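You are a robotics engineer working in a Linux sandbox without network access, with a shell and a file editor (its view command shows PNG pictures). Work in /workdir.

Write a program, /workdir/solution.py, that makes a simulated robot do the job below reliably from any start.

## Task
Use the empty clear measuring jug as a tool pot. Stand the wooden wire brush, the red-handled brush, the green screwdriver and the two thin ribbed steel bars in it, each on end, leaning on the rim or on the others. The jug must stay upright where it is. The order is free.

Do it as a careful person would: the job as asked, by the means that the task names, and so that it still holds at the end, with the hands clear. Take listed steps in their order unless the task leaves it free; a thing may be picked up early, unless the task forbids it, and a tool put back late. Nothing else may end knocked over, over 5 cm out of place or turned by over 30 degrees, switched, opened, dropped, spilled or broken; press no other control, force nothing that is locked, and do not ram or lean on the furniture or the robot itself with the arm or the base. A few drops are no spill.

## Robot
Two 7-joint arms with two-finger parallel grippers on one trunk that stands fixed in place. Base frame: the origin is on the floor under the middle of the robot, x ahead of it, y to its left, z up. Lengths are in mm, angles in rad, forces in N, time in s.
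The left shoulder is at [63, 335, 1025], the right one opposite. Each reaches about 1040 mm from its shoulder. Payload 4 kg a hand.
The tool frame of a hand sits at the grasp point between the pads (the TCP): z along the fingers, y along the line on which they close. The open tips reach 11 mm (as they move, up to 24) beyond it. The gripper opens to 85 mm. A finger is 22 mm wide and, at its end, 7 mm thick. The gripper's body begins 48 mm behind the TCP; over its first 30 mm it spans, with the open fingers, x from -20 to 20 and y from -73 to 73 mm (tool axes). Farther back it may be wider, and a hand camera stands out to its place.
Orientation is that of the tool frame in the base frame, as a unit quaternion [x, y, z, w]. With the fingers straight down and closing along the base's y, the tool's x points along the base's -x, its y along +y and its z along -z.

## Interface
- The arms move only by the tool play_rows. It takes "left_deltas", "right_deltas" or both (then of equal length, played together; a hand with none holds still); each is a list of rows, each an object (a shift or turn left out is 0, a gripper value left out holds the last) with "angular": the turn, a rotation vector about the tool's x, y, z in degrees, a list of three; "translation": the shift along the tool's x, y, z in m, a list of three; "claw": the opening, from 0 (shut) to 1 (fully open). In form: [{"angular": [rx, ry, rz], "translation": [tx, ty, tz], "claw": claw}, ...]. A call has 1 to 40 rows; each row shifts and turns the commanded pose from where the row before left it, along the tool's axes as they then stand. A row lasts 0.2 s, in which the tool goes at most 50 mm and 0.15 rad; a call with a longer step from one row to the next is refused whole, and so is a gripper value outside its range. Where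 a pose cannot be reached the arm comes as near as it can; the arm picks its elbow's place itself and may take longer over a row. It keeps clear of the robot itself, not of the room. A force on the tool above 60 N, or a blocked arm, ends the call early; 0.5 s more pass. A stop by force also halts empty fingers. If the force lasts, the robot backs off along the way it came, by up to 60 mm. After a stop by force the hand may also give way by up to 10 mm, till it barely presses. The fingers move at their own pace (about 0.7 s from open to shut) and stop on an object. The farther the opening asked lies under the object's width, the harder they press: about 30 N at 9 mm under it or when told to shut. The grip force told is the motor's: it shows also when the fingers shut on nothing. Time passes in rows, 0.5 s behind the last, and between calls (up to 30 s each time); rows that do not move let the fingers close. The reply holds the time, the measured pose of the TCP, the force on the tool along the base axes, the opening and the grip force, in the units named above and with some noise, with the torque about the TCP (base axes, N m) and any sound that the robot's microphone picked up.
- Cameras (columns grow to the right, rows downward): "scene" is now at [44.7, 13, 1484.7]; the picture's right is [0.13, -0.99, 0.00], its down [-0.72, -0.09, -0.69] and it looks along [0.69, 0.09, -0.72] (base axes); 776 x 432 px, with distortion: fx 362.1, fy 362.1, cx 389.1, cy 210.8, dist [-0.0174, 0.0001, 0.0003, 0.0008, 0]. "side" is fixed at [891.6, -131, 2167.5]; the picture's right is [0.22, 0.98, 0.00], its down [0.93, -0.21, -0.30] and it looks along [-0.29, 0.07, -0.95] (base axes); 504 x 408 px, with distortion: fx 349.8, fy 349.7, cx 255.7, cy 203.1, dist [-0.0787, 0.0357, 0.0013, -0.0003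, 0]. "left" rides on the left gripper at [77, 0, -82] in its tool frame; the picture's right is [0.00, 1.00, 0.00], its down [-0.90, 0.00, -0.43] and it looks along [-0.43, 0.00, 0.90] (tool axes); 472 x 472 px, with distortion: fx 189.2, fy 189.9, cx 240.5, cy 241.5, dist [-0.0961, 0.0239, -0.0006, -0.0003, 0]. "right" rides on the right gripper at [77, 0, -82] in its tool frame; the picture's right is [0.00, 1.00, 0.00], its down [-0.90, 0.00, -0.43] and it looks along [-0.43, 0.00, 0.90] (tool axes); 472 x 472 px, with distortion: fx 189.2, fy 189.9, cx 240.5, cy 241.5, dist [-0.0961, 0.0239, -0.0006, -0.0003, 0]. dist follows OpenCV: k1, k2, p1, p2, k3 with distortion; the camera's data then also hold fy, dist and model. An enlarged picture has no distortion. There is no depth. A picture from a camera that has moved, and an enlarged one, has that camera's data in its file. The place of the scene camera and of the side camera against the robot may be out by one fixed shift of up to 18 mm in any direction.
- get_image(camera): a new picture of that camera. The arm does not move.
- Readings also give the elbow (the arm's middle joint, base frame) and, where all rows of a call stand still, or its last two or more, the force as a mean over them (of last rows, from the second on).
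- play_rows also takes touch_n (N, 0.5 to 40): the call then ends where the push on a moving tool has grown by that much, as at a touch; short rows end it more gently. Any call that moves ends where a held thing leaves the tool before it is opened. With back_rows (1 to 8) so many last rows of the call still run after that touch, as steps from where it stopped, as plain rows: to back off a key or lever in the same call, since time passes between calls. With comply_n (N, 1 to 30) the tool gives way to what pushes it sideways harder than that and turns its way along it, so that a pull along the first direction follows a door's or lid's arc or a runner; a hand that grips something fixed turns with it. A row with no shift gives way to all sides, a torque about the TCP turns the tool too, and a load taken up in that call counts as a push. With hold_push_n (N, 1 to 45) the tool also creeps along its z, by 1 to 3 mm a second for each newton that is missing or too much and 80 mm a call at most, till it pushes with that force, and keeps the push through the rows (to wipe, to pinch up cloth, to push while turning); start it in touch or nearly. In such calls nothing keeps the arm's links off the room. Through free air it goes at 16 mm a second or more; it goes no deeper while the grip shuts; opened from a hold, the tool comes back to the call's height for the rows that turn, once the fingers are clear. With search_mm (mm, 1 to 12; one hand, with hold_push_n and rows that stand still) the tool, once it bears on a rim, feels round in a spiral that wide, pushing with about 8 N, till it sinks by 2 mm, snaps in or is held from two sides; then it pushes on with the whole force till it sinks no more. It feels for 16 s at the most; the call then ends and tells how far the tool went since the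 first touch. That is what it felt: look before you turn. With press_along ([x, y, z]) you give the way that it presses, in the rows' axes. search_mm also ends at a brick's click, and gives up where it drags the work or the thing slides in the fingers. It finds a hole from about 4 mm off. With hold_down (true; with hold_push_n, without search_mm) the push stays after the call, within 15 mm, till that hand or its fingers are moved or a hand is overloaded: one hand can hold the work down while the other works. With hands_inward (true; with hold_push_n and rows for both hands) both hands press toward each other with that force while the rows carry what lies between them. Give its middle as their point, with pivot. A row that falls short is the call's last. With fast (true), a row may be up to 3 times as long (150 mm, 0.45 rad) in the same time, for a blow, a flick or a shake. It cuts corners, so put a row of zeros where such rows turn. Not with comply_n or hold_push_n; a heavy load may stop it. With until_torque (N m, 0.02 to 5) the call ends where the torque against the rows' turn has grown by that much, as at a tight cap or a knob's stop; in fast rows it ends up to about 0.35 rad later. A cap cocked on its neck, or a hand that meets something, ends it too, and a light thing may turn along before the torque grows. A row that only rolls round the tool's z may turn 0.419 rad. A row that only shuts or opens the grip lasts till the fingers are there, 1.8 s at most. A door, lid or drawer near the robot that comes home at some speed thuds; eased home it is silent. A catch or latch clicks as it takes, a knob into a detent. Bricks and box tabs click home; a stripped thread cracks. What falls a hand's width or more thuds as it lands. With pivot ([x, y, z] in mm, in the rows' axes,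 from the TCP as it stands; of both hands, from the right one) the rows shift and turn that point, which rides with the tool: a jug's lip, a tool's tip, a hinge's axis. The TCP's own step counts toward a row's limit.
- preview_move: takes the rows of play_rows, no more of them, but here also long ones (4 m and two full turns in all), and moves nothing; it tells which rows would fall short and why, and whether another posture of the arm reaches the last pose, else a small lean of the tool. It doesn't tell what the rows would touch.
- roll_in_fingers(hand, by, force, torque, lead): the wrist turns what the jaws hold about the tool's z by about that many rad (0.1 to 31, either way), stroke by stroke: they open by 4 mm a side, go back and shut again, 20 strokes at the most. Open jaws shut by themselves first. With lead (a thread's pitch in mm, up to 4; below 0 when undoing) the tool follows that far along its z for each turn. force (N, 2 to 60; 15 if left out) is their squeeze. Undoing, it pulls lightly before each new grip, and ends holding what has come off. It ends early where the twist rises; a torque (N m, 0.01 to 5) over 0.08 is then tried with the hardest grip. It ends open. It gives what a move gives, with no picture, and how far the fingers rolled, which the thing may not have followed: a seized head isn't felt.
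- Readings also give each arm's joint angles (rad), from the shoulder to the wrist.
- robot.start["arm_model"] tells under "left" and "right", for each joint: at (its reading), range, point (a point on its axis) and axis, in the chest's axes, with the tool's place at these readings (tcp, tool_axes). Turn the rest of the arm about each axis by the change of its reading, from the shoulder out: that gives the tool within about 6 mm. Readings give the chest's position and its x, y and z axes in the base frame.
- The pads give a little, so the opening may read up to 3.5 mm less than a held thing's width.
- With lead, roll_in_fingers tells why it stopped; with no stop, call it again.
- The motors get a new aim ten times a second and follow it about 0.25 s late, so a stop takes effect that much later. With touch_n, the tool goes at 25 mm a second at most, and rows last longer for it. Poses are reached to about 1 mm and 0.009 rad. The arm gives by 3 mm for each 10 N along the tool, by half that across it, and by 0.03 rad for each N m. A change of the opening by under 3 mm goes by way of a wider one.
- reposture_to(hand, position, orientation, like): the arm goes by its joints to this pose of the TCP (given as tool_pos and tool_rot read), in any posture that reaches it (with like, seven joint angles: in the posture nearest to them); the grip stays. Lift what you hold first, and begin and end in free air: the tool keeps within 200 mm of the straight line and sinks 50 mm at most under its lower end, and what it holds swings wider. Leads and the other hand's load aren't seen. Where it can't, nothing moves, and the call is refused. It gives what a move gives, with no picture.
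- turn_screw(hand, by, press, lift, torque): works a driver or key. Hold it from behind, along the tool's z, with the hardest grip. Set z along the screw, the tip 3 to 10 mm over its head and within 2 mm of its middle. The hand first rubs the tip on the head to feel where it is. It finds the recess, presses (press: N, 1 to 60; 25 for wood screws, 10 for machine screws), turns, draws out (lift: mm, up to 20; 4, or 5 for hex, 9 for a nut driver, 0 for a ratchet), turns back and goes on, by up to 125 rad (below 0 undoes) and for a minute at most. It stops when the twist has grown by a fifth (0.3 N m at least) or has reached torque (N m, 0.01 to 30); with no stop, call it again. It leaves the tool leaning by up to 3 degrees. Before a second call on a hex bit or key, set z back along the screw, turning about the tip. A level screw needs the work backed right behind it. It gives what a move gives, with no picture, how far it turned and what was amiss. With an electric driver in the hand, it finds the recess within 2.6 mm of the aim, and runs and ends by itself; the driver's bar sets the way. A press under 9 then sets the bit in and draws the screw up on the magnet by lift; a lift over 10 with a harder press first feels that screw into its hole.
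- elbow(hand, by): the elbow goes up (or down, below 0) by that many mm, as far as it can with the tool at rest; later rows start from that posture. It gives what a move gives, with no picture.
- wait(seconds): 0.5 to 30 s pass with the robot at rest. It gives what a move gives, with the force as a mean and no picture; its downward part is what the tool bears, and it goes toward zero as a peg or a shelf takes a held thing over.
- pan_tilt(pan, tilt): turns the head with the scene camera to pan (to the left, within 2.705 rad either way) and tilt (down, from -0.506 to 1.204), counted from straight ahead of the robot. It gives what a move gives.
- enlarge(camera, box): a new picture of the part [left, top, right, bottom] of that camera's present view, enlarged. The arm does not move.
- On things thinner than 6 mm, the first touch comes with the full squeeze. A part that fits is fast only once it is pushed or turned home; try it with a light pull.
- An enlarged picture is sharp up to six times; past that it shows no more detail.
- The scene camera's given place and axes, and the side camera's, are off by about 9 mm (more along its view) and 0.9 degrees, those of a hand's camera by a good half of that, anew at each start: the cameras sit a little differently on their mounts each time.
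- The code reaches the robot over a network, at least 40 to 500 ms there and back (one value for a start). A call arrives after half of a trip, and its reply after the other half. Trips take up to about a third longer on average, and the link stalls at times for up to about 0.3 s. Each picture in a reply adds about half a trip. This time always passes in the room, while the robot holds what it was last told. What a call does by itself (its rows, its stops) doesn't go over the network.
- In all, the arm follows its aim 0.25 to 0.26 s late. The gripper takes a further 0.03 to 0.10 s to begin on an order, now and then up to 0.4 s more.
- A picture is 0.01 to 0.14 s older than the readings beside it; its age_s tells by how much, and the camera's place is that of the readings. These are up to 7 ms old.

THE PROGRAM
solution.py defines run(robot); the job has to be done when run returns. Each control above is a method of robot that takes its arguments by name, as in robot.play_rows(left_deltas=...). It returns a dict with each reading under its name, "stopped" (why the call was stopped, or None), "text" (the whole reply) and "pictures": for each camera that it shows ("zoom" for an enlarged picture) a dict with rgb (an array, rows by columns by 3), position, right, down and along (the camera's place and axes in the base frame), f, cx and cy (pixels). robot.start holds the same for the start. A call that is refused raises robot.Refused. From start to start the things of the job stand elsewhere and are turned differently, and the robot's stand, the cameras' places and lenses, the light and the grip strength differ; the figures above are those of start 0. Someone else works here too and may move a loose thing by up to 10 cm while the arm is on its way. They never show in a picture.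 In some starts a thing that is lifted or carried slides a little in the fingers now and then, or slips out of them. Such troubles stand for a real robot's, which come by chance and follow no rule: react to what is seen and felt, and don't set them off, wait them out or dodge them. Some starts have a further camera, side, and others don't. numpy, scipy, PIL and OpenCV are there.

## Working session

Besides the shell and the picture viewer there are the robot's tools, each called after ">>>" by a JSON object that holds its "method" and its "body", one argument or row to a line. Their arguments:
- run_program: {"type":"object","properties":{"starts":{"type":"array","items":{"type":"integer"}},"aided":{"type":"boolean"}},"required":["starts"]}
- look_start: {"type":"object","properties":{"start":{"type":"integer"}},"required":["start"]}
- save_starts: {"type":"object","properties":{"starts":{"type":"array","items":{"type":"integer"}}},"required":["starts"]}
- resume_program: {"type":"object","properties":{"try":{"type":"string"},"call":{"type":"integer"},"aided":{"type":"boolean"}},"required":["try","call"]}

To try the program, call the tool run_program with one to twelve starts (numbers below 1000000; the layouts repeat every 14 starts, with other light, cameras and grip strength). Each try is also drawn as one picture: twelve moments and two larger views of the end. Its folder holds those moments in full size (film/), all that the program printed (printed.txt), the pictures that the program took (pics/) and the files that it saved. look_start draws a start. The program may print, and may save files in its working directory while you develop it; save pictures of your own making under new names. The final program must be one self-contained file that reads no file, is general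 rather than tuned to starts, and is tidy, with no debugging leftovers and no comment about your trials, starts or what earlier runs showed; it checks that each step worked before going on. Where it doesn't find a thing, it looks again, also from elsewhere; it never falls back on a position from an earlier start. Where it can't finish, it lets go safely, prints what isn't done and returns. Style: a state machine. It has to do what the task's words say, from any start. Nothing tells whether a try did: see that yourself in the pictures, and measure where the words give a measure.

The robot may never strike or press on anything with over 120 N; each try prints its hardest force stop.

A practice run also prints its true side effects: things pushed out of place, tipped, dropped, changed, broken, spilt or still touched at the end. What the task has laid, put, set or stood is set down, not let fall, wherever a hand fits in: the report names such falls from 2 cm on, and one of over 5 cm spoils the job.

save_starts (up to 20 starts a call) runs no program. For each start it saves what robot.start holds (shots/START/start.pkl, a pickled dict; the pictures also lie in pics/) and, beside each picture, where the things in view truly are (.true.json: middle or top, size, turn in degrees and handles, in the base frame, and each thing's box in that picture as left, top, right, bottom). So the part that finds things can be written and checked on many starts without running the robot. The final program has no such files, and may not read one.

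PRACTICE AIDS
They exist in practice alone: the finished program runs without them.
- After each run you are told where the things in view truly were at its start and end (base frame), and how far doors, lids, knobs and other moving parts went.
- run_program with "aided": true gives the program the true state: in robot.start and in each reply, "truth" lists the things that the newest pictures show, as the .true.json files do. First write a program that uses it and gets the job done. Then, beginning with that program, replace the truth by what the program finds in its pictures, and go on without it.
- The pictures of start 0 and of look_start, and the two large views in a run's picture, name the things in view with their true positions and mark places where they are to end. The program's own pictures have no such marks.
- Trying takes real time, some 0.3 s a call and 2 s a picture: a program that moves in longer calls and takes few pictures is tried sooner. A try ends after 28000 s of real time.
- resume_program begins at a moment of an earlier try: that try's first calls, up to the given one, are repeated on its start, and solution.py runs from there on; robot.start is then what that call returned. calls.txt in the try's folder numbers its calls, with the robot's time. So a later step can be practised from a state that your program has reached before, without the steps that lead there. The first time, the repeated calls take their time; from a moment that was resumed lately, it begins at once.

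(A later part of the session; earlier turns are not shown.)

```bash
cd /workdir/dev; cat src/60_body.py src/70_job.py
```

```text
# ---------------------------------------------------------------- the robot

class Dropped(Exception):
    """The tool has left the fingers."""


class Blocked(Exception):
    """A move couldn't be made as planned."""


class Body:
    """The robot's readings, moves and pictures. Each move checks that it got through with its load."""

    def __init__(self, robot):
        self.robot, self.reading = robot, robot.start
        chest = np.array(robot.start["chest position"])
        self.arms = {hand: Arm(robot.start["arm_model"][hand], chest) for hand in HANDS}
        self.loads = dict.fromkeys(HANDS)
        self.lenses = {hand: robot.start["pictures"][hand] for hand in HANDS}
        self.lens_poses = {hand: self.pose(hand) for hand in HANDS}
        self.reading = robot.pan_tilt(pan=0, tilt=0.7)
        self.lenses["scene"] = robot.get_image(camera="scene")["pictures"]["scene"]
        self.mounts = {camera: np.zeros(6) for camera in self.lenses}
        self.bench_colours = {}

    def pose(self, hand):
        return (np.array(self.reading[hand + "_tool_pos"], float),
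                Rotation.from_quat(self.reading[hand + "_tool_rot"]).as_matrix())

    def joints(self, hand):
        return np.array(self.reading[hand + "_joint angles"], float)

    def opening(self, hand):
        return float(np.clip(self.reading[hand + "_width"], 0, 85))

    def balls(self, hand):
        """The hand and its arm as they stand now."""
        own = hand_balls(self.opening(hand))
        centres, radii = self.arms[hand].balls(self.joints(hand)[None], own)
        return np.vstack([place_points(own[:, :3], *self.pose(hand)), centres[0, len(own):]]), radii

    def outline(self, hand):
        """The same, roughly, as rods of (one end, other end, radius)."""
        (p, R), elbow = self.pose(hand), np.array(self.reading[hand + "_elbow"], float)
        wrist = p - 309 * R[:, 2]
        return (p - 45 * R[:, 2], p + R @ (20, 0, -150), 85), (p, wrist, 50), (wrist, elbow, 55)

    def call(self, hand, control, **arguments):
        """Runs a control; tells whether it was stopped."""
        try:
            self.reading = control(**arguments)
        except self.robot.Refused as refusal:
            raise Blocked(str(refusal)) from refusal
        if self.loads[hand] and self.opening(hand) < 0.4 * self.loads[hand].opening:
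            raise Dropped
        return bool(self.reading["stopped"])

    def set_fingers(self, hand, opening):
        self.call(hand, self.robot.play_rows, **{hand + "_deltas": [{"claw": float(np.clip(opening / 85, 0, 1))}]})

    def slide(self, hand, p, R=None, step=20, touch=None):
        """A straight move. With touch (N) it ends at a touch and tells whether there was one."""
        start, frame = self.pose(hand)
        spin = np.zeros(3) if R is None else Rotation.from_matrix(frame.T @ R).as_rotvec()
        count = int(max(np.linalg.norm(p - start) / step, np.linalg.norm(spin) / 0.07)) + 1
        rows = [{"translation": ((frame @ turn(spin * i / count)).T @ (p - start) / count / 1000).tolist(),
                 "angular": np.degrees(spin / count).tolist()} for i in range(count)]
        guard = {"touch_n": touch} if touch else {}
        rows += [] if touch else [{}]
        for first in range(0, len(rows), 40):
            if self.call(hand, self.robot.play_rows, **{hand + "_deltas": rows[first:first + 40]}, **guard):
                if touch:
                    return True
                raise Blocked(self.reading["stopped"])
        if np.linalg.norm(self.pose(hand)[0] - p) > 12:
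            raise Blocked("the hand fell short")
        return False

    def follow(self, hand, route, p, R):
        """Goes by the joints through the route's postures and ends at the pose."""
        corners = np.vstack([self.joints(hand), route])
        stops = np.vstack([np.linspace(a, b, int(np.abs(b - a).max() / 1.0) + 2)[1:] for a, b in zip(corners, corners[1:])])
        places, frames = self.arms[hand].forward(stops)[:2]
        places[-1], frames[-1] = p, R
        for q, place, frame in zip(stops, places, frames):
            if self.call(hand, self.robot.reposture_to, hand=hand, position=place.tolist(),
                         orientation=Rotation.from_matrix(frame).as_quat().tolist(), like=q.tolist()):
                raise Blocked(self.reading["stopped"])

    def frame_around(self, camera, points):
        """The part of the camera's picture that holds these points."""
        lens = self.lenses[camera]
        if camera in HANDS:
            (p, R), (then, frame) = self.pose(camera), self.lens_poses[camera]
            points = then + (points - p) @ R @ frame.T
        size = np.array(lens["rgb"].shape[1::-1])
        d = (points - lens["position"]) @ np.array([lens[k] for k in ("right", "down", "along")]).T
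        xy = np.clip(d[:, :2] / np.maximum(d[:, 2:], 1), -1.5, 1.5)
        r2, (k1, k2) = dot(xy, xy)[:, None], lens.get("dist", (0, 0))[:2]
        uv = np.clip([lens["cx"], lens["cy"]] + lens["f"] * xy * (1 + k1 * r2 + k2 * r2 ** 2), 0, size)
        half = size * np.clip((np.ptp(uv, axis=0) / size).max(), 1 / 6, 1) / 2
        middle = np.clip((uv.min(0) + uv.max(0)) / 2, half, size - half)
        return np.concatenate([middle - half, middle + half])

    def look(self, camera, level, points=None, box=None):
        """A close picture of these points, or of this box, with the robot's own arms blanked out."""
        box = [round(edge) for edge in (self.frame_around(camera, points) if box is None else box)]
        view = View(camera, self.robot.enlarge(camera=camera, box=box)["pictures"]["zoom"], self.mounts[camera])
        view.read_colours(level, self.bench_colours.get(camera))
        for hand in HANDS:
            centres, radii = self.balls(hand)
            view.hide(centres, radii + 1)
        return view


# ---------------------------------------------------------------- the job

class State(Enum):
    SURVEY = auto()
    CHOOSE = auto()
    REACH = auto()
    GRIP = auto()
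    CARRY = auto()
    LOWER = auto()
    RELEASE = auto()
    LAY_DOWN = auto()
    INSPECT = auto()
    SEARCH = auto()
    RECOVER = auto()
    FINISH = auto()


def box_around(middle, reach, top):
    return middle + np.array(list(itertools.product((-reach, reach), (-reach, reach), (0, top))))


class Job:
    """The state machine: each state is the method of its name and returns the next state."""
    TOUR = (((530, 110), -10, 65), ((660, 330), -60, 48), ((560, 500), 20, 68))
    MAX_STEPS, MAX_ATTEMPTS = 220, 9

    def __init__(self, robot):
        self.body = Body(robot)
        self.level, self.bench, self.jug = 900.0, None, None
        self.tools = [Tool(kind) for kind in (SCREWDRIVER, RED_BRUSH, WIRE_BRUSH, BAR, BAR)]
        self.hand = self.tool = self.grasp = self.postures = self.stand = None
        self.direct, self.failed_grasps = True, []
        self.surveys = self.searches = self.lowerings = self.setbacks = 0

    def run(self):
        state = State.SURVEY
        for _ in range(self.MAX_STEPS):
            if state is State.FINISH:
                break
            state = self.step(state)
        self.finish()

    def step(self, state):
        try:
            return getattr(self, state.name.lower())()
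        except Dropped:
            print(f"The {self.tool.kind.name} slipped out of the fingers.")
            self.body.loads[self.hand], self.tool.place = None, None
        except Blocked as reason:
            print(f"A move was cut short: {reason}")
            self.setbacks += 1
        return State.RECOVER if self.setbacks < 12 else State.FINISH

    # ------------------------------------------------------------ moving about

    @property
    def hold(self):
        return self.body.loads[self.hand] if self.hand else None

    def room(self, hand, without=None):
        tools = [tool for tool in self.tools if tool.place in ("bench", "jug") and tool is not without]
        return Room(self.level, self.bench, self.jug, tools, self.body.outline("left" if hand == "right" else "right"))

    def travel(self, hand, p, R, postures=None):
        """Takes the hand, with what it holds, to a pose by a way that is clear."""
        body, room, arm = self.body, self.room(hand), self.body.arms[hand]
        hold, now, (start, frame) = body.loads[hand], body.joints(hand), body.pose(hand)
        balls = np.vstack([hand_balls(body.opening(hand))] + ([hold.balls()] if hold else []))
        postures = postures or arm.postures([(p, R)], now)
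        if not postures:
            raise Blocked("the pose is out of reach")
        if np.abs(postures[0] - now).max() < 0.6 and min(abs(now[5]), abs(postures[0][5])) > 0.35:
            shares = np.linspace(0, 1, 14)[:, None]
            frames = frame @ turn(shares * Rotation.from_matrix(frame.T @ R).as_rotvec())
            gaps = room.gaps(place_points(balls[:, :3], start + shares * (p - start), frames), balls[:, 3]).min(1)
            if gaps.min() > min(15, gaps[0] - 1, gaps[-1] - 1):
                body.slide(hand, p, R)
                return
        route = plan_route(arm, room, now, postures[:2], balls,
                           hold and hold.foot + hold.axis * hold.tool.kind.balance)
        if route is None:
            raise Blocked("there is no clear way")
        body.follow(hand, route, p, R)

    def travel_to_any(self, hand, poses, gap):
        """Goes to the first of these poses that is clear and within reach; tells whether there was one."""
        balls, room = hand_balls(self.body.opening(hand)), self.room(hand)
        for p, R in poses:
            if room.gaps(place_points(balls[:, :3], p, R), balls[:, 3]).min() < gap:
                continue
            here, frame = self.body.pose(hand)
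            if np.linalg.norm(here - p) < 25 and np.abs(frame - R).max() < 0.1:
                return True
            postures = self.body.arms[hand].postures([(p, R)], self.body.joints(hand))
            if postures:
                self.travel(hand, p, R, postures)
                return True
        return False

    def stand_by(self, hand):
        """Puts the hand to its own side of the jug, where its camera watches the jug."""
        side = HANDS[hand]
        self.travel_to_any(hand, [(self.jug.base + heading(np.radians(side * bearing)) * away + UP * height,
                                   hand_frame(side * (bearing - 180), 18))
                                  for height in (250, 310) for away in (310, 260) for bearing in (105, 120, 135)], 35)

    # ------------------------------------------------------------ looking

    def look_over_bench(self):
        return [self.body.look("scene", self.level, box_around(np.array([750, y, self.level]), 230, 100))
                for y in (400, 0, -400)]

    def tour(self, shift):
        """Pictures of the whole bench from both hands and from the head."""
        views = []
        for hand, side in HANDS.items():
            for (x, y), bearing, pitch in self.TOUR:
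                poses = [(np.array([x + shift, side * y, self.level + 300 + lift]), hand_frame(side * bearing, pitch - lift / 6))
                         for lift in (0, 50, 100)]
                if self.travel_to_any(hand, poses, 25):
                    width = self.body.lenses[hand]["rgb"].shape[1]
                    views.append(self.body.look(hand, self.level, box=width * np.array([0.16, 0.02, 0.84, 0.7])))
        return views + self.look_over_bench()

    def look_at_jug(self):
        points = box_around(self.jug.base, 115, 280)
        if self.hold:
            points = np.vstack([points, place_points(self.hold.balls()[:, :3], *self.body.pose(self.hand)) + UP * 25])
        return [self.body.look(camera, self.level, points) for camera in self.body.lenses]

    def update_jug(self, views):
        """Follows the jug, and what stands in it, if it has been moved; tells whether it was seen."""
        base, value = fit_jug(views, self.level, self.jug.base, 130)
        shift = base - self.jug.base
        if value < (0.4 if np.linalg.norm(shift) < 15 else 0.7):
            return False
        if np.linalg.norm(shift) > 2.5:
            self.jug.base = base
            for tool in self.tools:
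                if tool.place == "jug":
                    tool.foot = tool.foot + shift
        if np.linalg.norm(shift) > 15:
            self.jug.handle = find_handle(self.jug, views)
        return True

    def update_tools(self, views, places):
        """Checks the tools thought to be at these places, then searches the views for the missing ones."""
        def record(tool, place, pose):
            if place != tool.place:
                tool.face = -UP if place == "bench" else pose[1] * (1, 1, 0)
            tool.place, (tool.foot, tool.axis) = place, pose
            blank(tool)

        def blank(tool):
            centres, radii = tool.balls(4)
            for view in views:
                view.hide(centres, radii + 2)

        for tool in self.tools:
            if tool.place in ("bench", "jug") and tool.place not in places:
                blank(tool)
        for tool in self.tools:
            if tool.place not in places or tool.place is None or sighting(tool.kind, tool.foot, tool.axis, views)[0] < 0.35:
                continue
            if tool.place == "jug":
                pose = fit_standing(tool, self.jug, views)
            else:
                pose = fit_lying(tool.kind, tool.foot, tool.axis, views, self.level)[:2]
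                pose = pose if sighting(tool.kind, *pose, views)[1] > 0.6 else None
            if pose:
                record(tool, tool.place, pose)
            else:
                tool.place = None
        for tool in self.tools:
            if tool.place is None:
                pose = find_lying(tool.kind, views, self.level, self.bench.top)
                if pose:
                    record(tool, "bench", pose)
                elif "jug" in places and (pose := fit_standing(tool, self.jug, views)):
                    record(tool, "jug", pose)

    def update_hold(self, views):
        p, R = self.body.pose(self.hand)
        self.body.loads[self.hand] = fit_held(self.hold, p, R, views)
        self.tool.foot, self.tool.axis, self.tool.face = p + R @ self.hold.foot, R @ self.hold.axis, R[:, 2]
        for view in views:
            view.hide(*self.tool.balls(4))

    # ------------------------------------------------------------ the states

    def survey(self):
        """Calibrates the cameras, finds the jug and the tools, and maps the rest."""
        self.surveys += 1
        views = self.tour(-40 * (self.surveys - 1))
        self.level = calibrate(views, self.body.mounts, self.level)
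        base, value = fit_jug(views, self.level)
        if value < 1.2:
            return State.SURVEY if self.surveys < 3 else State.FINISH
        for camera in self.body.lenses:
            colours = [view.typical for view in views if view.camera == camera]
            self.body.bench_colours[camera] = np.median(colours, axis=0) if colours else None
        self.jug, self.bench = Jug(base), Bench(views, self.level)
        self.jug.handle = find_handle(self.jug, views)
        self.update_tools(views, ["bench"])
        self.bench.map_clutter(views, self.jug, [tool for tool in self.tools if tool.place])
        return State.CHOOSE

    def best_grasp(self, tool, hands):
        """The best way to take a lying tool so that it can be stood up: (cost, hand, tool, grasp, postures)."""
        options = []
        ways = [tool, replace(tool, foot=tool.point(tool.kind.length), axis=-tool.axis)] if tool.kind is BAR else [tool]
        for hand, way in itertools.product(hands, ways):
            room, arm, now = self.room(hand, self.tool), self.body.arms[hand], self.body.joints(hand)
            found = usable_grasps(way, self.rated(way, standing_grasps(tool.kind)), arm, room, now)
            for cost, grasp, postures in itertools.islice(found, 3):
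                stand = plan_stand(grasp.hold(way, *grasp.pose(way, self.level)[:2]), HANDS[hand], arm, room, now)
                if stand:
                    options.append((cost + stand[3] / 3 + 2 * (hand != hands[0]), hand, way, grasp, postures))
        return min(options, key=lambda option: option[0], default=None)

    def rated(self, tool, grasps):
        """Raises the cost of grasps at a spot where one has failed."""
        return [(cost + 4 * sum(np.linalg.norm(tool.point(grasp.s) - spot) < 7 for spot in self.failed_grasps), grasp)
                for cost, grasp in grasps]

    def choose(self):
        """Picks the next tool and how to take it: to stand it up at once, or to lay it better first."""
        left = [tool for tool in self.tools if tool.place != "jug" and tool.attempts < self.MAX_ATTEMPTS]
        if any(tool.place is None for tool in left) and self.searches < 3:
            return State.SEARCH
        for tool in (tool for tool in left if tool.place):
            self.tool, y = tool, tool.point(tool.kind.balance)[1]
            hands = sorted((hand for hand in HANDS if HANDS[hand] * y > -130), key=lambda hand: -HANDS[hand] * y)
            for hand in HANDS:
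                if hand != hands[0]:
                    self.stand_by(hand)
            options = [option + (True,) for option in [self.best_grasp(tool, hands)] if option]
            for hand in hands:
                found = usable_grasps(tool, self.rated(tool, carrying_grasps(tool.kind)), self.body.arms[hand],
                                      self.room(hand, tool), self.body.joints(hand))
                options += [(cost + 9 + 3 * tool.attempts, hand, tool, grasp, postures, False)
                            for cost, grasp, postures in itertools.islice(found, 1)]
            if options:
                _, self.hand, way, self.grasp, self.postures, self.direct = min(options, key=lambda option: option[0])
                tool.foot, tool.axis = way.foot, way.axis
                tool.attempts += 1
                return State.REACH
        return State.FINISH

    def reach(self):
        """Goes over the tool and looks whether it still lies there."""
        body, hand, tool = self.body, self.hand, self.tool
        self.stand_by("left" if hand == "right" else "right")
        p, R, _ = self.grasp.pose(tool, self.level)
        body.set_fingers(hand, self.grasp.opening(tool))
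        self.travel(hand, p + UP * HOVER, R, self.postures)
        ends = tool.point(np.array([0, tool.kind.length]))
        around = np.vstack([box_around(end, 110, 0) for end in ends])
        self.update_tools([body.look(camera, self.level, around) for camera in (hand, "scene")], ["bench"])
        if tool.place != "bench" or np.abs(tool.point(np.array([0, tool.kind.length])) - ends).max() > 15:
            print(f"The {tool.kind.name} isn't where it was.")
            return State.CHOOSE
        return State.GRIP

    def grip(self):
        """Feels down to the bench beside the tool, shuts the fingers on it and lifts it."""
        body, hand, tool, grasp = self.body, self.hand, self.tool, self.grasp
        p, R, _ = grasp.pose(tool, self.level)
        height = lowest_tip(p, R, grasp.opening(tool)) - self.level
        body.slide(hand, p + UP * HOVER, R)
        touched = body.slide(hand, p + UP * 8, R, step=4, touch=4)
        touched = touched or body.slide(hand, p - UP * (height + 6) * (height < 9), R, step=1.2, touch=2.5)
        felt = body.pose(hand)[0][2] - (p[2] - height)
        good = not touched or felt < 6
        if good:
            body.slide(hand, p + UP * felt * touched, R)
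            view = body.look(hand, self.level, np.vstack([box_around(tool.point(s), 30, 0) for s in (0, tool.kind.length)]))
            pose = fit_lying(tool.kind, tool.foot, tool.axis, [view], self.level, reach=4)[:2]
            share, agreement = sighting(tool.kind, *pose, [view])
            good = share < 0.1 or agreement > 0.5 and np.linalg.norm(pose[0] + pose[1] * grasp.s - tool.point(grasp.s)) < 9
        if good:
            body.set_fingers(hand, 0)
            good = max(2, 0.6 * grasp.width(tool) - 2) < body.opening(hand) < grasp.width(tool) + 14
            if not good:
                body.set_fingers(hand, grasp.opening(tool))
        if good:
            hold = grasp.hold(tool, *body.pose(hand))
            body.loads[hand] = replace(hold, opening=body.opening(hand), axis=unit(hold.axis * (1, 0, 1)),
                                       foot=hold.foot * (1, 0, 1))
            tool.place, self.lowerings = "hand", 0
        else:
            print(f"The {tool.kind.name} couldn't be gripped there.")
            self.failed_grasps.append(tool.point(grasp.s))
        body.slide(hand, p + UP * HOVER, R, step=10)
        if not good:
            return State.SEARCH
        return State.CARRY if self.direct else State.LAY_DOWN

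    def plan_stand(self, like=None):
        hand = self.hand
        self.stand = plan_stand(self.hold, HANDS[hand], self.body.arms[hand], self.room(hand), self.body.joints(hand), like)
        return self.stand

    def carry(self):
        """Holds the tool upright beside the jug, looks at both, and brings its foot over the chosen spot."""
        body, hand = self.body, self.hand
        if not self.plan_stand():
            return State.LAY_DOWN
        p, R = self.stand[:2]
        balls, room = np.vstack([hand_balls(self.hold.opening), self.hold.balls()]), self.room(hand)
        for away, lift in ((110, 25), (150, 25), (150, 70), (60, 70), (0, 0)):
            beside = p + UP * (ENTRY + lift) + away * unit(heading(HANDS[hand] * np.pi / 2) - R[:, 2] * (1, 1, 0))
            postures = body.arms[hand].postures([(beside, R)], self.stand[2][0])
            if postures and room.gaps(place_points(balls[:, :3], beside, R), balls[:, 3]).min() > 30:
                break
        self.travel(hand, beside, R, postures[:1])
        views = self.look_at_jug()
        self.update_hold(views)
        self.update_jug(views)
        if not self.plan_stand(like=R):
            return State.LAY_DOWN
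        p, R, postures, _ = self.stand
        self.travel(hand, p + UP * ENTRY, R, postures)
        return State.LOWER

    def lower(self):
        """Checks the aim, then lowers the tool till its foot is felt on the jug's floor."""
        body, hand = self.body, self.hand
        p, R = self.stand[:2]
        self.lowerings += 1
        aimed = p + R @ np.column_stack([self.hold.foot, self.hold.foot + 140 * self.hold.axis]).T[0] - self.jug.base
        before = self.hold
        views = self.look_at_jug()
        self.update_hold(views)
        self.update_jug(views)
        if np.linalg.norm(p + R @ self.hold.foot - self.jug.base - aimed) > 4 or before.axis @ self.hold.axis < 0.9994:
            if not self.plan_stand(like=R):
                return State.LAY_DOWN
            p, R, postures, _ = self.stand
            self.travel(hand, p + UP * ENTRY, R, postures)
        body.slide(hand, p + UP * ENTRY, R)
        touched = body.slide(hand, p + UP * 15, R, step=3, touch=3) or body.slide(hand, p - UP * 12, R, step=1.2, touch=2.5)
        self.update_hold(self.look_at_jug())
        foot = self.tool.foot - self.jug.base
        if foot[2] < self.jug.FLOOR + (12 if touched else 5) and np.hypot(*foot[:2]) < 48:
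            return State.RELEASE
        print(f"The {self.tool.kind.name} didn't reach the jug's floor.")
        body.slide(hand, p + UP * ENTRY, R, step=8)
        return State.CARRY if self.lowerings < 4 else State.LAY_DOWN

    def release(self):
        """Lets the tool lean on the rim and draws the open hand back."""
        body, hand, opening = self.body, self.hand, release_opening(self.hold)
        body.loads[hand], self.tool.place, self.searches = None, "jug", 0
        body.set_fingers(hand, opening)
        p, R = body.pose(hand)
        body.slide(hand, p - 70 * R[:, 2], step=7)
        return State.INSPECT

    def lay_down(self):
        """Lays the held tool on a free patch of the bench from which it can be taken better."""
        body, hand, tool = self.body, self.hand, self.tool
        arm, room = body.arms[hand], self.room(hand)
        around = box_around(body.pose(hand)[0] - UP * 180, 230, 260)
        self.update_hold([body.look(camera, self.level, around) for camera in (hand, "scene")])

        def regrasp(laid):
            ways = [laid, replace(laid, foot=laid.point(BAR.length), axis=-laid.axis)] if laid.kind is BAR else [laid]
            return min(next(usable_grasps(way, standing_grasps(way.kind), arm, room, body.joints(hand)), [30])[0]
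                       for way in ways)

        plan = plan_laying(self.hold, arm, room, body.joints(hand), regrasp)
        if plan is None:
            raise Blocked("there is no free place for the tool")
        p, R, postures = plan
        self.travel(hand, p + UP * HOVER, R, postures)
        if not body.slide(hand, p + UP * 10, R, step=4, touch=5):
            body.slide(hand, p - UP * 25, R, step=1.5, touch=4)
        self.let_go()
        return State.CHOOSE

    def let_go(self):
        """Opens the fingers on the bench and rises."""
        body, hand, hold = self.body, self.hand, self.hold
        p, R = body.pose(hand)
        body.loads[hand] = None
        self.tool.place, self.tool.foot, self.tool.axis, self.tool.face = "bench", p + R @ hold.foot, R @ hold.axis, -UP
        body.set_fingers(hand, hold.opening + 18)
        body.slide(hand, p + UP * HOVER, step=10)

    def inspect(self):
        """With both hands clear, looks how the jug and the tools in it stand."""
        for hand in HANDS:
            self.stand_by(hand)
        views = self.look_at_jug()
        self.update_jug(views)
        self.update_tools(views, ["jug"])
        return State.CHOOSE

    def search(self):
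        """Looks for everything again: first from where the hands stand by, then from all round."""
        self.searches += 1
        if self.searches == 1:
            for hand in HANDS:
                self.stand_by(hand)
            views = self.look_over_bench() + [self.body.look(hand, self.level, box_around(self.jug.base, 400, 0))
                                              for hand in HANDS]
        else:
            views = self.tour(60 * (self.searches % 2))
        self.update_jug(views)
        self.update_tools(views, ["jug", "bench"])
        return State.CHOOSE

    def recover(self):
        """After a slip or a blocked move: gets the hand clear and starts afresh."""
        if self.bench is None:
            return State.SURVEY if self.surveys < 3 else State.FINISH
        if self.hand:
            p = self.body.pose(self.hand)[0]
            self.body.slide(self.hand, p + UP * np.clip(self.level + 330 - p[2], 0, 80), step=4, touch=6)
        if self.hold:
            return State.LAY_DOWN
        self.searches = 0
        return State.SEARCH

    def finish(self):
        """Sets down anything still held, takes the hands clear and tells what isn't done."""
        try:
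            if self.hold:
                self.body.slide(self.hand, self.body.pose(self.hand)[0] * (1, 1, 0) + UP * self.level, step=3, touch=4)
                self.let_go()
            for hand in HANDS if self.jug else ():
                self.stand_by(hand)
        except (Blocked, Dropped):
            print("A hand couldn't be taken clear.")
        left = [tool.kind.name for tool in self.tools if tool.place != "jug"]
        if self.jug is None:
            print("Not done: the jug wasn't found.")
        else:
            print(f"Not done: not seen in the jug: {', '.join(left)}." if left else "All five tools stand in the jug.")


def run(robot):
    Job(robot).run()
```

```bash
cd /workdir/dev; cat src/20_tools.py src/30_jug.py src/35_bench.py
```

```text
# ---------------------------------------------------------------- the tools

class Kind:
    """A tool's shape, counted from the end that is to stand on the jug's floor.

    profile: rows of (distance, half width, half thickness); colours: rows of (from, to, look);
    rest, slope: the heights its middle may have when it lies, and its slope then; balance: its centre of mass;
    holds: where it is gripped for standing it up; slants: the hand's angles to its axis there, the best first;
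    roll: how far the hand may lean sideways (degrees); lean: the bearing from the jug's middle at which it is
    best leant, and its foot's distance that way; bristles: where those begin that stand off its underside.
    """

    def __init__(self, name, profile, colours, rest, balance, holds, slants, lean, roll=0, slope=0, bristles=None):
        self.name, self.profile, self.colours, self.rest = name, np.array(profile, float), colours, rest
        self.balance, self.holds, self.slants, self.roll, self.lean = balance, holds, slants, roll, lean
        self.length, self.slope, self.bristles = self.profile[-1, 0], slope, bristles
        self.probes = {}
        for start, end, look in colours:
            rows = self.probes.setdefault(look, [])
            for s in np.linspace(start + 4, end - 4, max(1, round((end - start) / 8))):
                inner, outer = max(self.half_thickness(s) - 3.5, 0), self.half_width(s) + 4.5
                rows.append([(s, -inner), (s, inner), (s, -outer), (s, outer)])
            for tip, way in ((0, 1), (self.length, -1)):
                if tip in (start, end):
                    rows += [[(tip + way * d, 0)] * 2 + [(tip - way * (d + 1), 0)] * 2 for d in (3, 6)]
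        self.probes = {look: np.array(rows, float) for look, rows in self.probes.items()}
        self.count = sum(map(len, self.probes.values()))

    def half_width(self, s):
        return np.interp(s, self.profile[:, 0], self.profile[:, 1])

    def half_thickness(self, s):
        return np.interp(s, self.profile[:, 0], self.profile[:, 2])


SCREWDRIVER = Kind("green screwdriver",
                   [(0, 3, 3), (98, 3, 3), (101, 13, 12), (125, 14, 13), (165, 17, 15), (196, 16, 15), (204, 11, 10)],
                   [(0, 99, "steel"), (99, 125, "green"), (125, 190, "steel"), (190, 204, "green")],
                   rest=(10,), slope=0.075, balance=135, holds=(174, 180), slants=(75, 65, 90), roll=16, lean=(-15, 4))
RED_BRUSH = Kind("red-handled brush",
                 [(0, 8, 5), (25, 14.5, 7), (80, 9, 6), (105, 13, 7), (128, 25, 8), (220, 25.5, 8.5)],
                 [(0, 128, "red"), (128, 220, "steel")],
                 rest=(8.5,), balance=125, holds=(180, 188), slants=(78, 90, 68), lean=(100, 15))
BAR = Kind("steel bar", [(0, 3.5, 3.5), (250, 3.5, 3.5)], [(0, 250, "steel")],
           rest=(3.5,), balance=125, holds=(205, 190, 218), slants=(90,), lean=(165, 18))
WIRE_BRUSH = Kind("wire brush", [(0, 10, 7), (133, 11, 7.5), (145, 14.5, 8), (266, 14.5, 8)], [(0, 266, "amber")],
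                  rest=(30, 12), bristles=146, balance=165, holds=(205, 190, 220), slants=(75, 90, 65), lean=(-105, 18))


@dataclass(eq=False)
class Tool:
    """place is "bench", "hand", "jug" or None when it isn't known.

    The axis points away from the foot; face is the way that its underside, as it lay, now looks.
    """
    kind: Kind
    place: str = None
    foot: np.ndarray = None
    axis: np.ndarray = None
    face: np.ndarray = field(default_factory=lambda: -UP)
    attempts: int = 0

    def point(self, s):
        return self.foot + np.multiply.outer(s, self.axis)

    def balls(self, step=6):
        s = np.arange(3, self.kind.length, step)
        return self.point(s), self.kind.half_width(s)

    def clearance(self, points):
        """Distance to the tool."""
        kind, face = self.kind, unit(self.face - self.axis * (self.face @ self.axis))
        s = np.clip((points - self.foot) @ self.axis, 0, kind.length)
        along, out, across = np.moveaxis((points - self.point(s)) @ np.array([self.axis, face, np.cross(face, self.axis)]).T, -1, 0)
        thick = kind.half_thickness(s)
        if kind.bristles:
            out = out - np.clip(out, 0, np.clip(s - kind.bristles + 20, 0, 24))
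        return np.sqrt(along ** 2 + out ** 2 + np.maximum(np.abs(across) - kind.half_width(s) + thick, 0) ** 2) - thick


def contrasts(kind, feet, axes, view):
    """For each pose and probe: how clearly the tool stands out there (0 to 1), or NaN where it can't be seen."""
    across = unit(np.cross(axes, feet - view.position))
    parts = []
    for look, probes in kind.probes.items():
        points = (feet[:, None, None] + probes[..., :1] * axes[:, None, None] + probes[..., 1:] * across[:, None, None])
        values = view.sample(view.looks[look], points, np.nan)
        parts.append(np.clip((values[..., :2] - values[..., 2:]).min(-1), 0, 1))
    return np.hstack(parts)


def support(kind, feet, axes, views):
    """The evidence for each pose: above 0 for what is seen as expected, below 0 for what is missing."""
    return sum(np.nansum(contrasts(kind, feet, axes, view) - 0.3, axis=1) for view in views) / kind.count


def sighting(kind, foot, axis, views):
    """The largest share of the tool that one view could show at this pose, and how well the views agree with it."""
    values = np.vstack([contrasts(kind, foot[None], axis[None], view) for view in views])
    seen = ~np.isnan(values)
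    return seen.mean(1).max(), np.nansum(values) / max(seen.sum(), 1)


def lying_poses(kind, rows):
    """Rows of (x, y, z of the middle, heading, slope) as feet and axes."""
    axes = heading(rows[:, 3]) * np.cos(rows[:, 4:]) + UP * np.sin(rows[:, 4:])
    return rows[:, :3] - axes * kind.length / 2, axes


def fit_lying(kind, foot, axis, views, level, reach=8):
    """Improves the pose of a lying tool. It is taken to lie flat unless the views show otherwise."""
    def score(rows):
        off = np.min([np.abs(rows[:, 2] - level - rest) for rest in kind.rest], axis=0)
        sunk = np.maximum(level - rows[:, 2] + np.abs(rows[:, 4]) * kind.length / 2, 0)
        odd = 0.006 * off + 0.5 * np.abs(rows[:, 4] - kind.slope) + 0.03 * sunk
        return support(kind, *lying_poses(kind, rows), views) - odd

    stereo = np.ptp([view.position for view in views], axis=0).max() > 100
    row = [*(foot + axis * kind.length / 2), np.arctan2(axis[1], axis[0]), np.arcsin(axis[2])]
    row, value = refine(score, row, [reach, reach, 0, reach / 130, 0])
    row, value = refine(score, row, [2.5, 2.5, 4 * stereo, 0.015, 0.03 * stereo])
    feet, axes = lying_poses(kind, row[None])
    return feet[0], axes[0], value


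def find_lying(kind, views, level, area):
    """Searches the views for a tool that lies within an area of the map; returns its foot and axis, or None."""
    rng = np.random.default_rng(1)
    start, end, look = min(kind.colours, key=lambda part: (part[2] == "steel", part[0] - part[1]))
    guesses = []
    for view, rest in itertools.product(views, kind.rest):
        image = np.nan_to_num(view.looks[look])
        if look == "steel":
            size = 9 * view.f / np.linalg.norm(view.ground(view.centre, level) - view.position)
            image = cv2.morphologyEx(image, cv2.MORPH_TOPHAT, disc(np.clip(size, 3, 30)))
        spots = view.ground(np.argwhere(image > 0.7)[:, ::-1].astype(float), level + rest)
        keep = np.all((spots[:, :2] > Grid.LOW) & (spots[:, :2] < Grid.HIGH), -1) & Grid.at(area, spots)
        if keep.sum() < 15:
            continue
        count = min(12000, 20 * keep.sum())
        axes = heading(rng.uniform(0, 2 * np.pi, count))
        middles = rng.choice(spots[keep], count) + axes * (kind.length / 2 - rng.uniform(start, end, (count, 1)))
        axes = unit(axes + UP * kind.slope)
        feet = middles - axes * kind.length / 2
        best = np.argsort(-support(kind, feet, axes, [view]))[:60]
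        guesses.append(np.hstack([feet[best], axes[best]]))
    if not guesses:
        return None
    guesses = np.vstack(guesses)
    guesses = guesses[np.argsort(-support(kind, guesses[:, :3], guesses[:, 3:], views))]
    fits = []
    while len(guesses) and len(fits) < 4:
        fits.append(fit_lying(kind, guesses[0, :3], guesses[0, 3:], views, level))
        guesses = guesses[np.linalg.norm(guesses[:, :3] - guesses[0, :3], axis=1) > 15]
    for foot, axis, _ in sorted(fits, key=lambda fit: -fit[2]):
        share, agreement = sighting(kind, foot, axis, views)
        plain = share > 0.7 and agreement > 0.7 if kind is BAR else share > 0.5 and agreement > 0.5
        if plain and Grid.at(area, foot + axis * kind.balance):
            return foot, axis
    return None


def fit_held(hold, p, R, views):
    """The hold as the views show it, after any sliding or swivelling between the pads."""
    kind, s = hold.tool.kind, -hold.foot @ hold.axis
    grip = hold.foot + s * hold.axis

    def poses(rows):
        axes = unit(turn(np.outer(rows[:, 1], (0, 1, 0))) @ hold.axis + np.outer(rows[:, 2], (0, 1, 0)))
        return grip + rows[:, 3:] @ np.eye(3)[1:] - axes * (s + rows[:, :1]), axes

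    def score(rows):
        feet, axes = poses(rows)
        return support(kind, p + feet @ R.T, axes @ R.T, views) - np.abs(rows) @ [0.002, 0.15, 1.5, 0.02, 0.01]

    rows = np.array([(slide, swivel, 0, 0, 0) for slide in range(-48, 49, 6) for swivel in np.arange(-50, 51) * 0.03])
    row, _ = refine(score, rows[score(rows).argmax()], [5, 0.025, 0.012, 1, 3], rounds=10)
    feet, axes = poses(row[None])
    share, agreement = sighting(kind, p + R @ feet[0], R @ axes[0], views)
    return replace(hold, foot=feet[0], axis=axes[0]) if share > 0.3 and agreement > 0.35 else hold


# ---------------------------------------------------------------- the jug

@dataclass
class Jug:
    """base is the middle of its underside; handle is the bearing of its handle."""
    base: np.ndarray
    handle: float = 0.0
    HEIGHT, FLOOR, WALL, RING = 145.0, 4.0, 3.0, 40.5

    @classmethod
    def radius(cls, height):
        return 49 + 11 * height / cls.HEIGHT

    def balls(self):
        heights = np.linspace(20, self.HEIGHT - 25, 8)
        return self.base + UP * heights[:, None], self.radius(heights) + 4

    def clearance(self, points, solid):
        """Signed distance to the jug with its handle and spout; solid counts its inside as taken."""
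        d = points - self.base
        height, out = d[..., 2], np.hypot(d[..., 0], d[..., 1])
        beyond = out - self.radius(np.clip(height, 0, self.HEIGHT))
        side = beyond if solid else np.abs(beyond + self.WALL / 2) - self.WALL / 2
        body = corner_distance(side, height - self.HEIGHT)
        along, across = d @ heading(self.handle), np.abs(d @ heading(self.handle + np.pi / 2))
        handle = corner_distance(corner_distance(np.abs(along - 80) - 22, across - 12), height - 142)
        spout = np.hypot(np.hypot(along + 65, across), height - 137) - 9
        return np.minimum(body, np.minimum(handle, spout))


def corner_distance(a, b):
    """Signed distance to the region where both signed distances are negative."""
    return np.hypot(np.maximum(a, 0), np.maximum(b, 0)) + np.minimum(np.maximum(a, b), 0)


def outline_support(bases, view, gap):
    """How much of a jug's outline shows as a step from hazy to clear bench, for each base."""
    toward = view.position - bases
    bearing = np.arctan2(toward[:, 1:2], toward[:, :1])
    graze = np.arccos(np.minimum(Jug.radius(toward[:, 2:]) / np.hypot(toward[:, :1], toward[:, 1:2]), 1))
    rise, foot, top = np.linspace(10, 135, 9), np.linspace(-1, 1, 13), np.linspace(0, 1, 15)
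    angles = bearing + np.hstack([graze * foot, graze + 0 * rise, 0 * rise - graze, graze + 2 * (np.pi - graze) * top])
    heights = np.concatenate([2 + 0 * foot, rise, rise, Jug.HEIGHT + 0 * top])[:, None]
    inner, outer = (view.sample(view.looks["haze"], bases[:, None] + UP * heights
                                + heading(angles) * (Jug.radius(heights) + d), np.nan) for d in (-gap, gap))
    return np.nansum(np.clip((inner - outer) / 0.05, -1, 1) - 0.15, axis=1) / len(heights)


def ring_support(bases, view):
    """How much of the thin dark ring under a jug's floor shows, for each base."""
    around = heading(np.linspace(0, 2 * np.pi, 40, endpoint=False))
    inner, ring, outer = (view.sample(view.light, bases[:, None] + UP + around * (Jug.RING + d)) for d in (-3, 0, 3))
    return np.clip((np.minimum(inner, outer) - ring) / 0.08, 0, 1).mean(1)


def fit_jug(views, level, near=None, reach=None):
    """Finds the jug, anywhere or within reach of a place; returns its base and the support, about 0.6 a view."""
    def score(rows):
        bases = np.column_stack([rows, np.full(len(rows), level)])
        return sum(outline_support(bases, view, 2.5) + 0.5 * ring_support(bases, view) for view in views)

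    bases = Grid.plane(level, 3 if near is None else 2).reshape(-1, 3)
    if near is not None:
        bases = bases[np.linalg.norm(bases - near, axis=1) < reach]
    coarse = sum(outline_support(bases, view, 5) for view in views)
    xy, value = refine(score, bases[coarse.argmax(), :2], [4, 4])
    return np.append(xy, level), value


def find_handle(jug, views):
    """The handle's bearing: a strip of haze stands off there, and the red scale lies 84 degrees before it."""
    bearings = np.radians(np.arange(0, 360, 3))
    strip = np.array([(72, 132), (84, 128), (92, 115), (94, 100), (95, 85), (95, 70), (95, 55), (95, 42)])
    points = jug.base + heading(bearings)[:, None] * strip[:, :1] + UP * strip[:, 1:]
    outward, heights = heading(bearings - np.radians(84))[:, None], np.arange(25, 135, 1.5)[:, None]
    scale = jug.base + outward * jug.radius(heights) + UP * heights
    total = 0
    for view in views:
        across = unit(np.cross(np.gradient(points, axis=1), points - view.position))
        haze = np.where(view.cover(*jug.balls()), np.float32(np.nan), view.looks["haze"])
        left, middle, right = (view.sample(haze, points + d * across, np.nan) for d in (-14, 0, 14))
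        total = total + np.nansum(np.clip((middle - np.fmax(left, right)) / 0.03, -0.3, 1), axis=1)
        facing = np.abs(dot(unit(scale - view.position), outward))
        total = total + np.nansum(facing * view.sample(view.looks["print"], scale), axis=1)
    return bearings[ndimage.gaussian_filter1d(total, 1, mode="wrap").argmax()]


def fit_standing(tool, jug, views):
    """Looks for the tool standing in the jug, first where it is thought to be; returns its pose or None."""
    kind, rise = tool.kind, jug.HEIGHT - jug.FLOOR

    def poses(rows):
        feet = jug.base + np.column_stack([rows[:, :2], jug.FLOOR + np.abs(rows[:, 4])])
        return feet, unit(np.column_stack([rows[:, 2:4] - rows[:, :2], np.full(len(rows), rise)]))

    def score(rows):
        outside = np.maximum(np.hypot(*rows[:, :2].T) - 47, 0) + np.maximum(np.hypot(*rows[:, 2:4].T) - 56, 0)
        return support(kind, *poses(rows), views) - 0.05 * outside - 0.006 * np.abs(rows[:, 4])

    def pose_if_seen(row):
        feet, axes = poses(refine(score, row, [7, 7, 5, 5, 3], rounds=10)[0][None])
        share, agreement = sighting(kind, feet[0], axes[0], views)
        return (feet[0], axes[0]) if share > 0.4 and agreement > 0.42 else None

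    if tool.place == "jug":
        foot = (tool.foot - jug.base)[:2]
        pose = pose_if_seen([*foot, *(foot + tool.axis[:2] / tool.axis[2] * rise), 0])
        if pose:
            return pose
    rows = np.random.default_rng(2).uniform(-1, 1, (12000, 5)) * [46, 46, 55, 55, 0]
    return pose_if_seen(rows[score(rows).argmax()])


# ---------------------------------------------------------------- the bench

class Bench:
    """The bench's extent and the heights of what stands on it, apart from the jug and the tools."""
    CELL = np.array([4.0, 4.0, 8.0])

    def __init__(self, views, level):
        self.level, self.field = level, None
        self.bare = np.array([view.sample(view.bare, Grid.plane(level), np.nan) for view in views])
        share = np.nansum(self.bare, 0) / np.maximum(np.sum(~np.isnan(self.bare), 0), 1)
        parts, _ = ndimage.label(cv2.erode((share > 0.7).astype(np.uint8), disc(2)))
        top = parts == np.bincount(parts[parts > 0]).argmax()
        outline = cv2.boxPoints(cv2.minAreaRect(np.argwhere(top)[:, ::-1].astype(np.float32)))
        self.top = cv2.fillConvexPoly(np.zeros(top.shape, np.uint8), np.rint(outline).astype(np.int32), 1) > 0
        self.inset = ndimage.distance_transform_edt(self.top) * Grid.STEP
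        self.front = Grid.XY[self.top][:, 0].min()

    def map_clutter(self, views, jug, tools):
        plane = Grid.plane(self.level)
        clear = np.any(self.bare > 0.7, axis=0) | (np.linalg.norm(plane - jug.base, axis=-1) < 56)
        for tool in tools:
            clear |= stamp(*tool.balls(), margin=7) > 0
        standing = cv2.morphologyEx((self.top & ~clear).astype(np.uint8), cv2.MORPH_OPEN, disc(3)) > 0
        self.heights = np.zeros(standing.shape, np.float32)
        self.heights[standing] = self.carve(views, plane[standing], cv2.erode((self.top & clear).astype(np.uint8), disc(3)))
        self.heights = cv2.morphologyEx(cv2.morphologyEx(self.heights, cv2.MORPH_CLOSE, disc(2)), cv2.MORPH_OPEN, disc(2))
        self.heights = cv2.morphologyEx(self.heights, cv2.MORPH_CLOSE, disc(7))
        self.heights[~self.top & (np.cumsum(self.top, axis=0) > 0)] = 900
        depth = self.heights[::2, ::2, None] - np.arange(0, 400, self.CELL[2], dtype=np.float32)
        self.field = np.where(depth > 0, -np.minimum(depth, 60), ndimage.distance_transform_edt(depth <= 0, self.CELL) - 2)

    def clearance(self, points):
        """Signed distance to what stands on the bench and to the wall behind it."""
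        cells = (points - np.append(Grid.LOW, self.level)) / self.CELL
        return ndimage.map_coordinates(self.field, np.moveaxis(cells, -1, 0), order=1, mode="nearest")

    def carve(self, views, cells, clear):
        """A column is empty where some view sees bare bench through it; it ends above its last taken part."""
        heights, open_above = np.zeros(len(cells)), np.ones(len(cells), bool)
        for height in np.arange(6, 260, 6):
            points = cells + UP * height
            empty, taken = np.zeros(len(cells), bool), np.zeros(len(cells))
            for view in views:
                seen = view.sample(view.bare, points, np.nan)
                empty |= seen > 0.7
                taken += (seen < 0.3) & (Grid.at(clear, view.ground(view.project(points), self.level)) > 0)
            open_above = ~empty & ((taken >= 2) | open_above)
            heights[open_above] = height
        return heights + 6


def stamp(centres, radii, margin=0):
    """A map of the top heights of these balls."""
    tops = np.zeros(Grid.XY.shape[:2], np.float32)
    for centre, radius in sorted(zip(centres, radii), key=lambda ball: ball[0][2] + ball[1]):
        row, column = np.rint((centre[:2] - Grid.LOW) / Grid.STEP).astype(int)
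        cv2.circle(tops, (int(column), int(row)), round((radius + margin) / Grid.STEP), float(centre[2] + radius), -1)
    return tops
```

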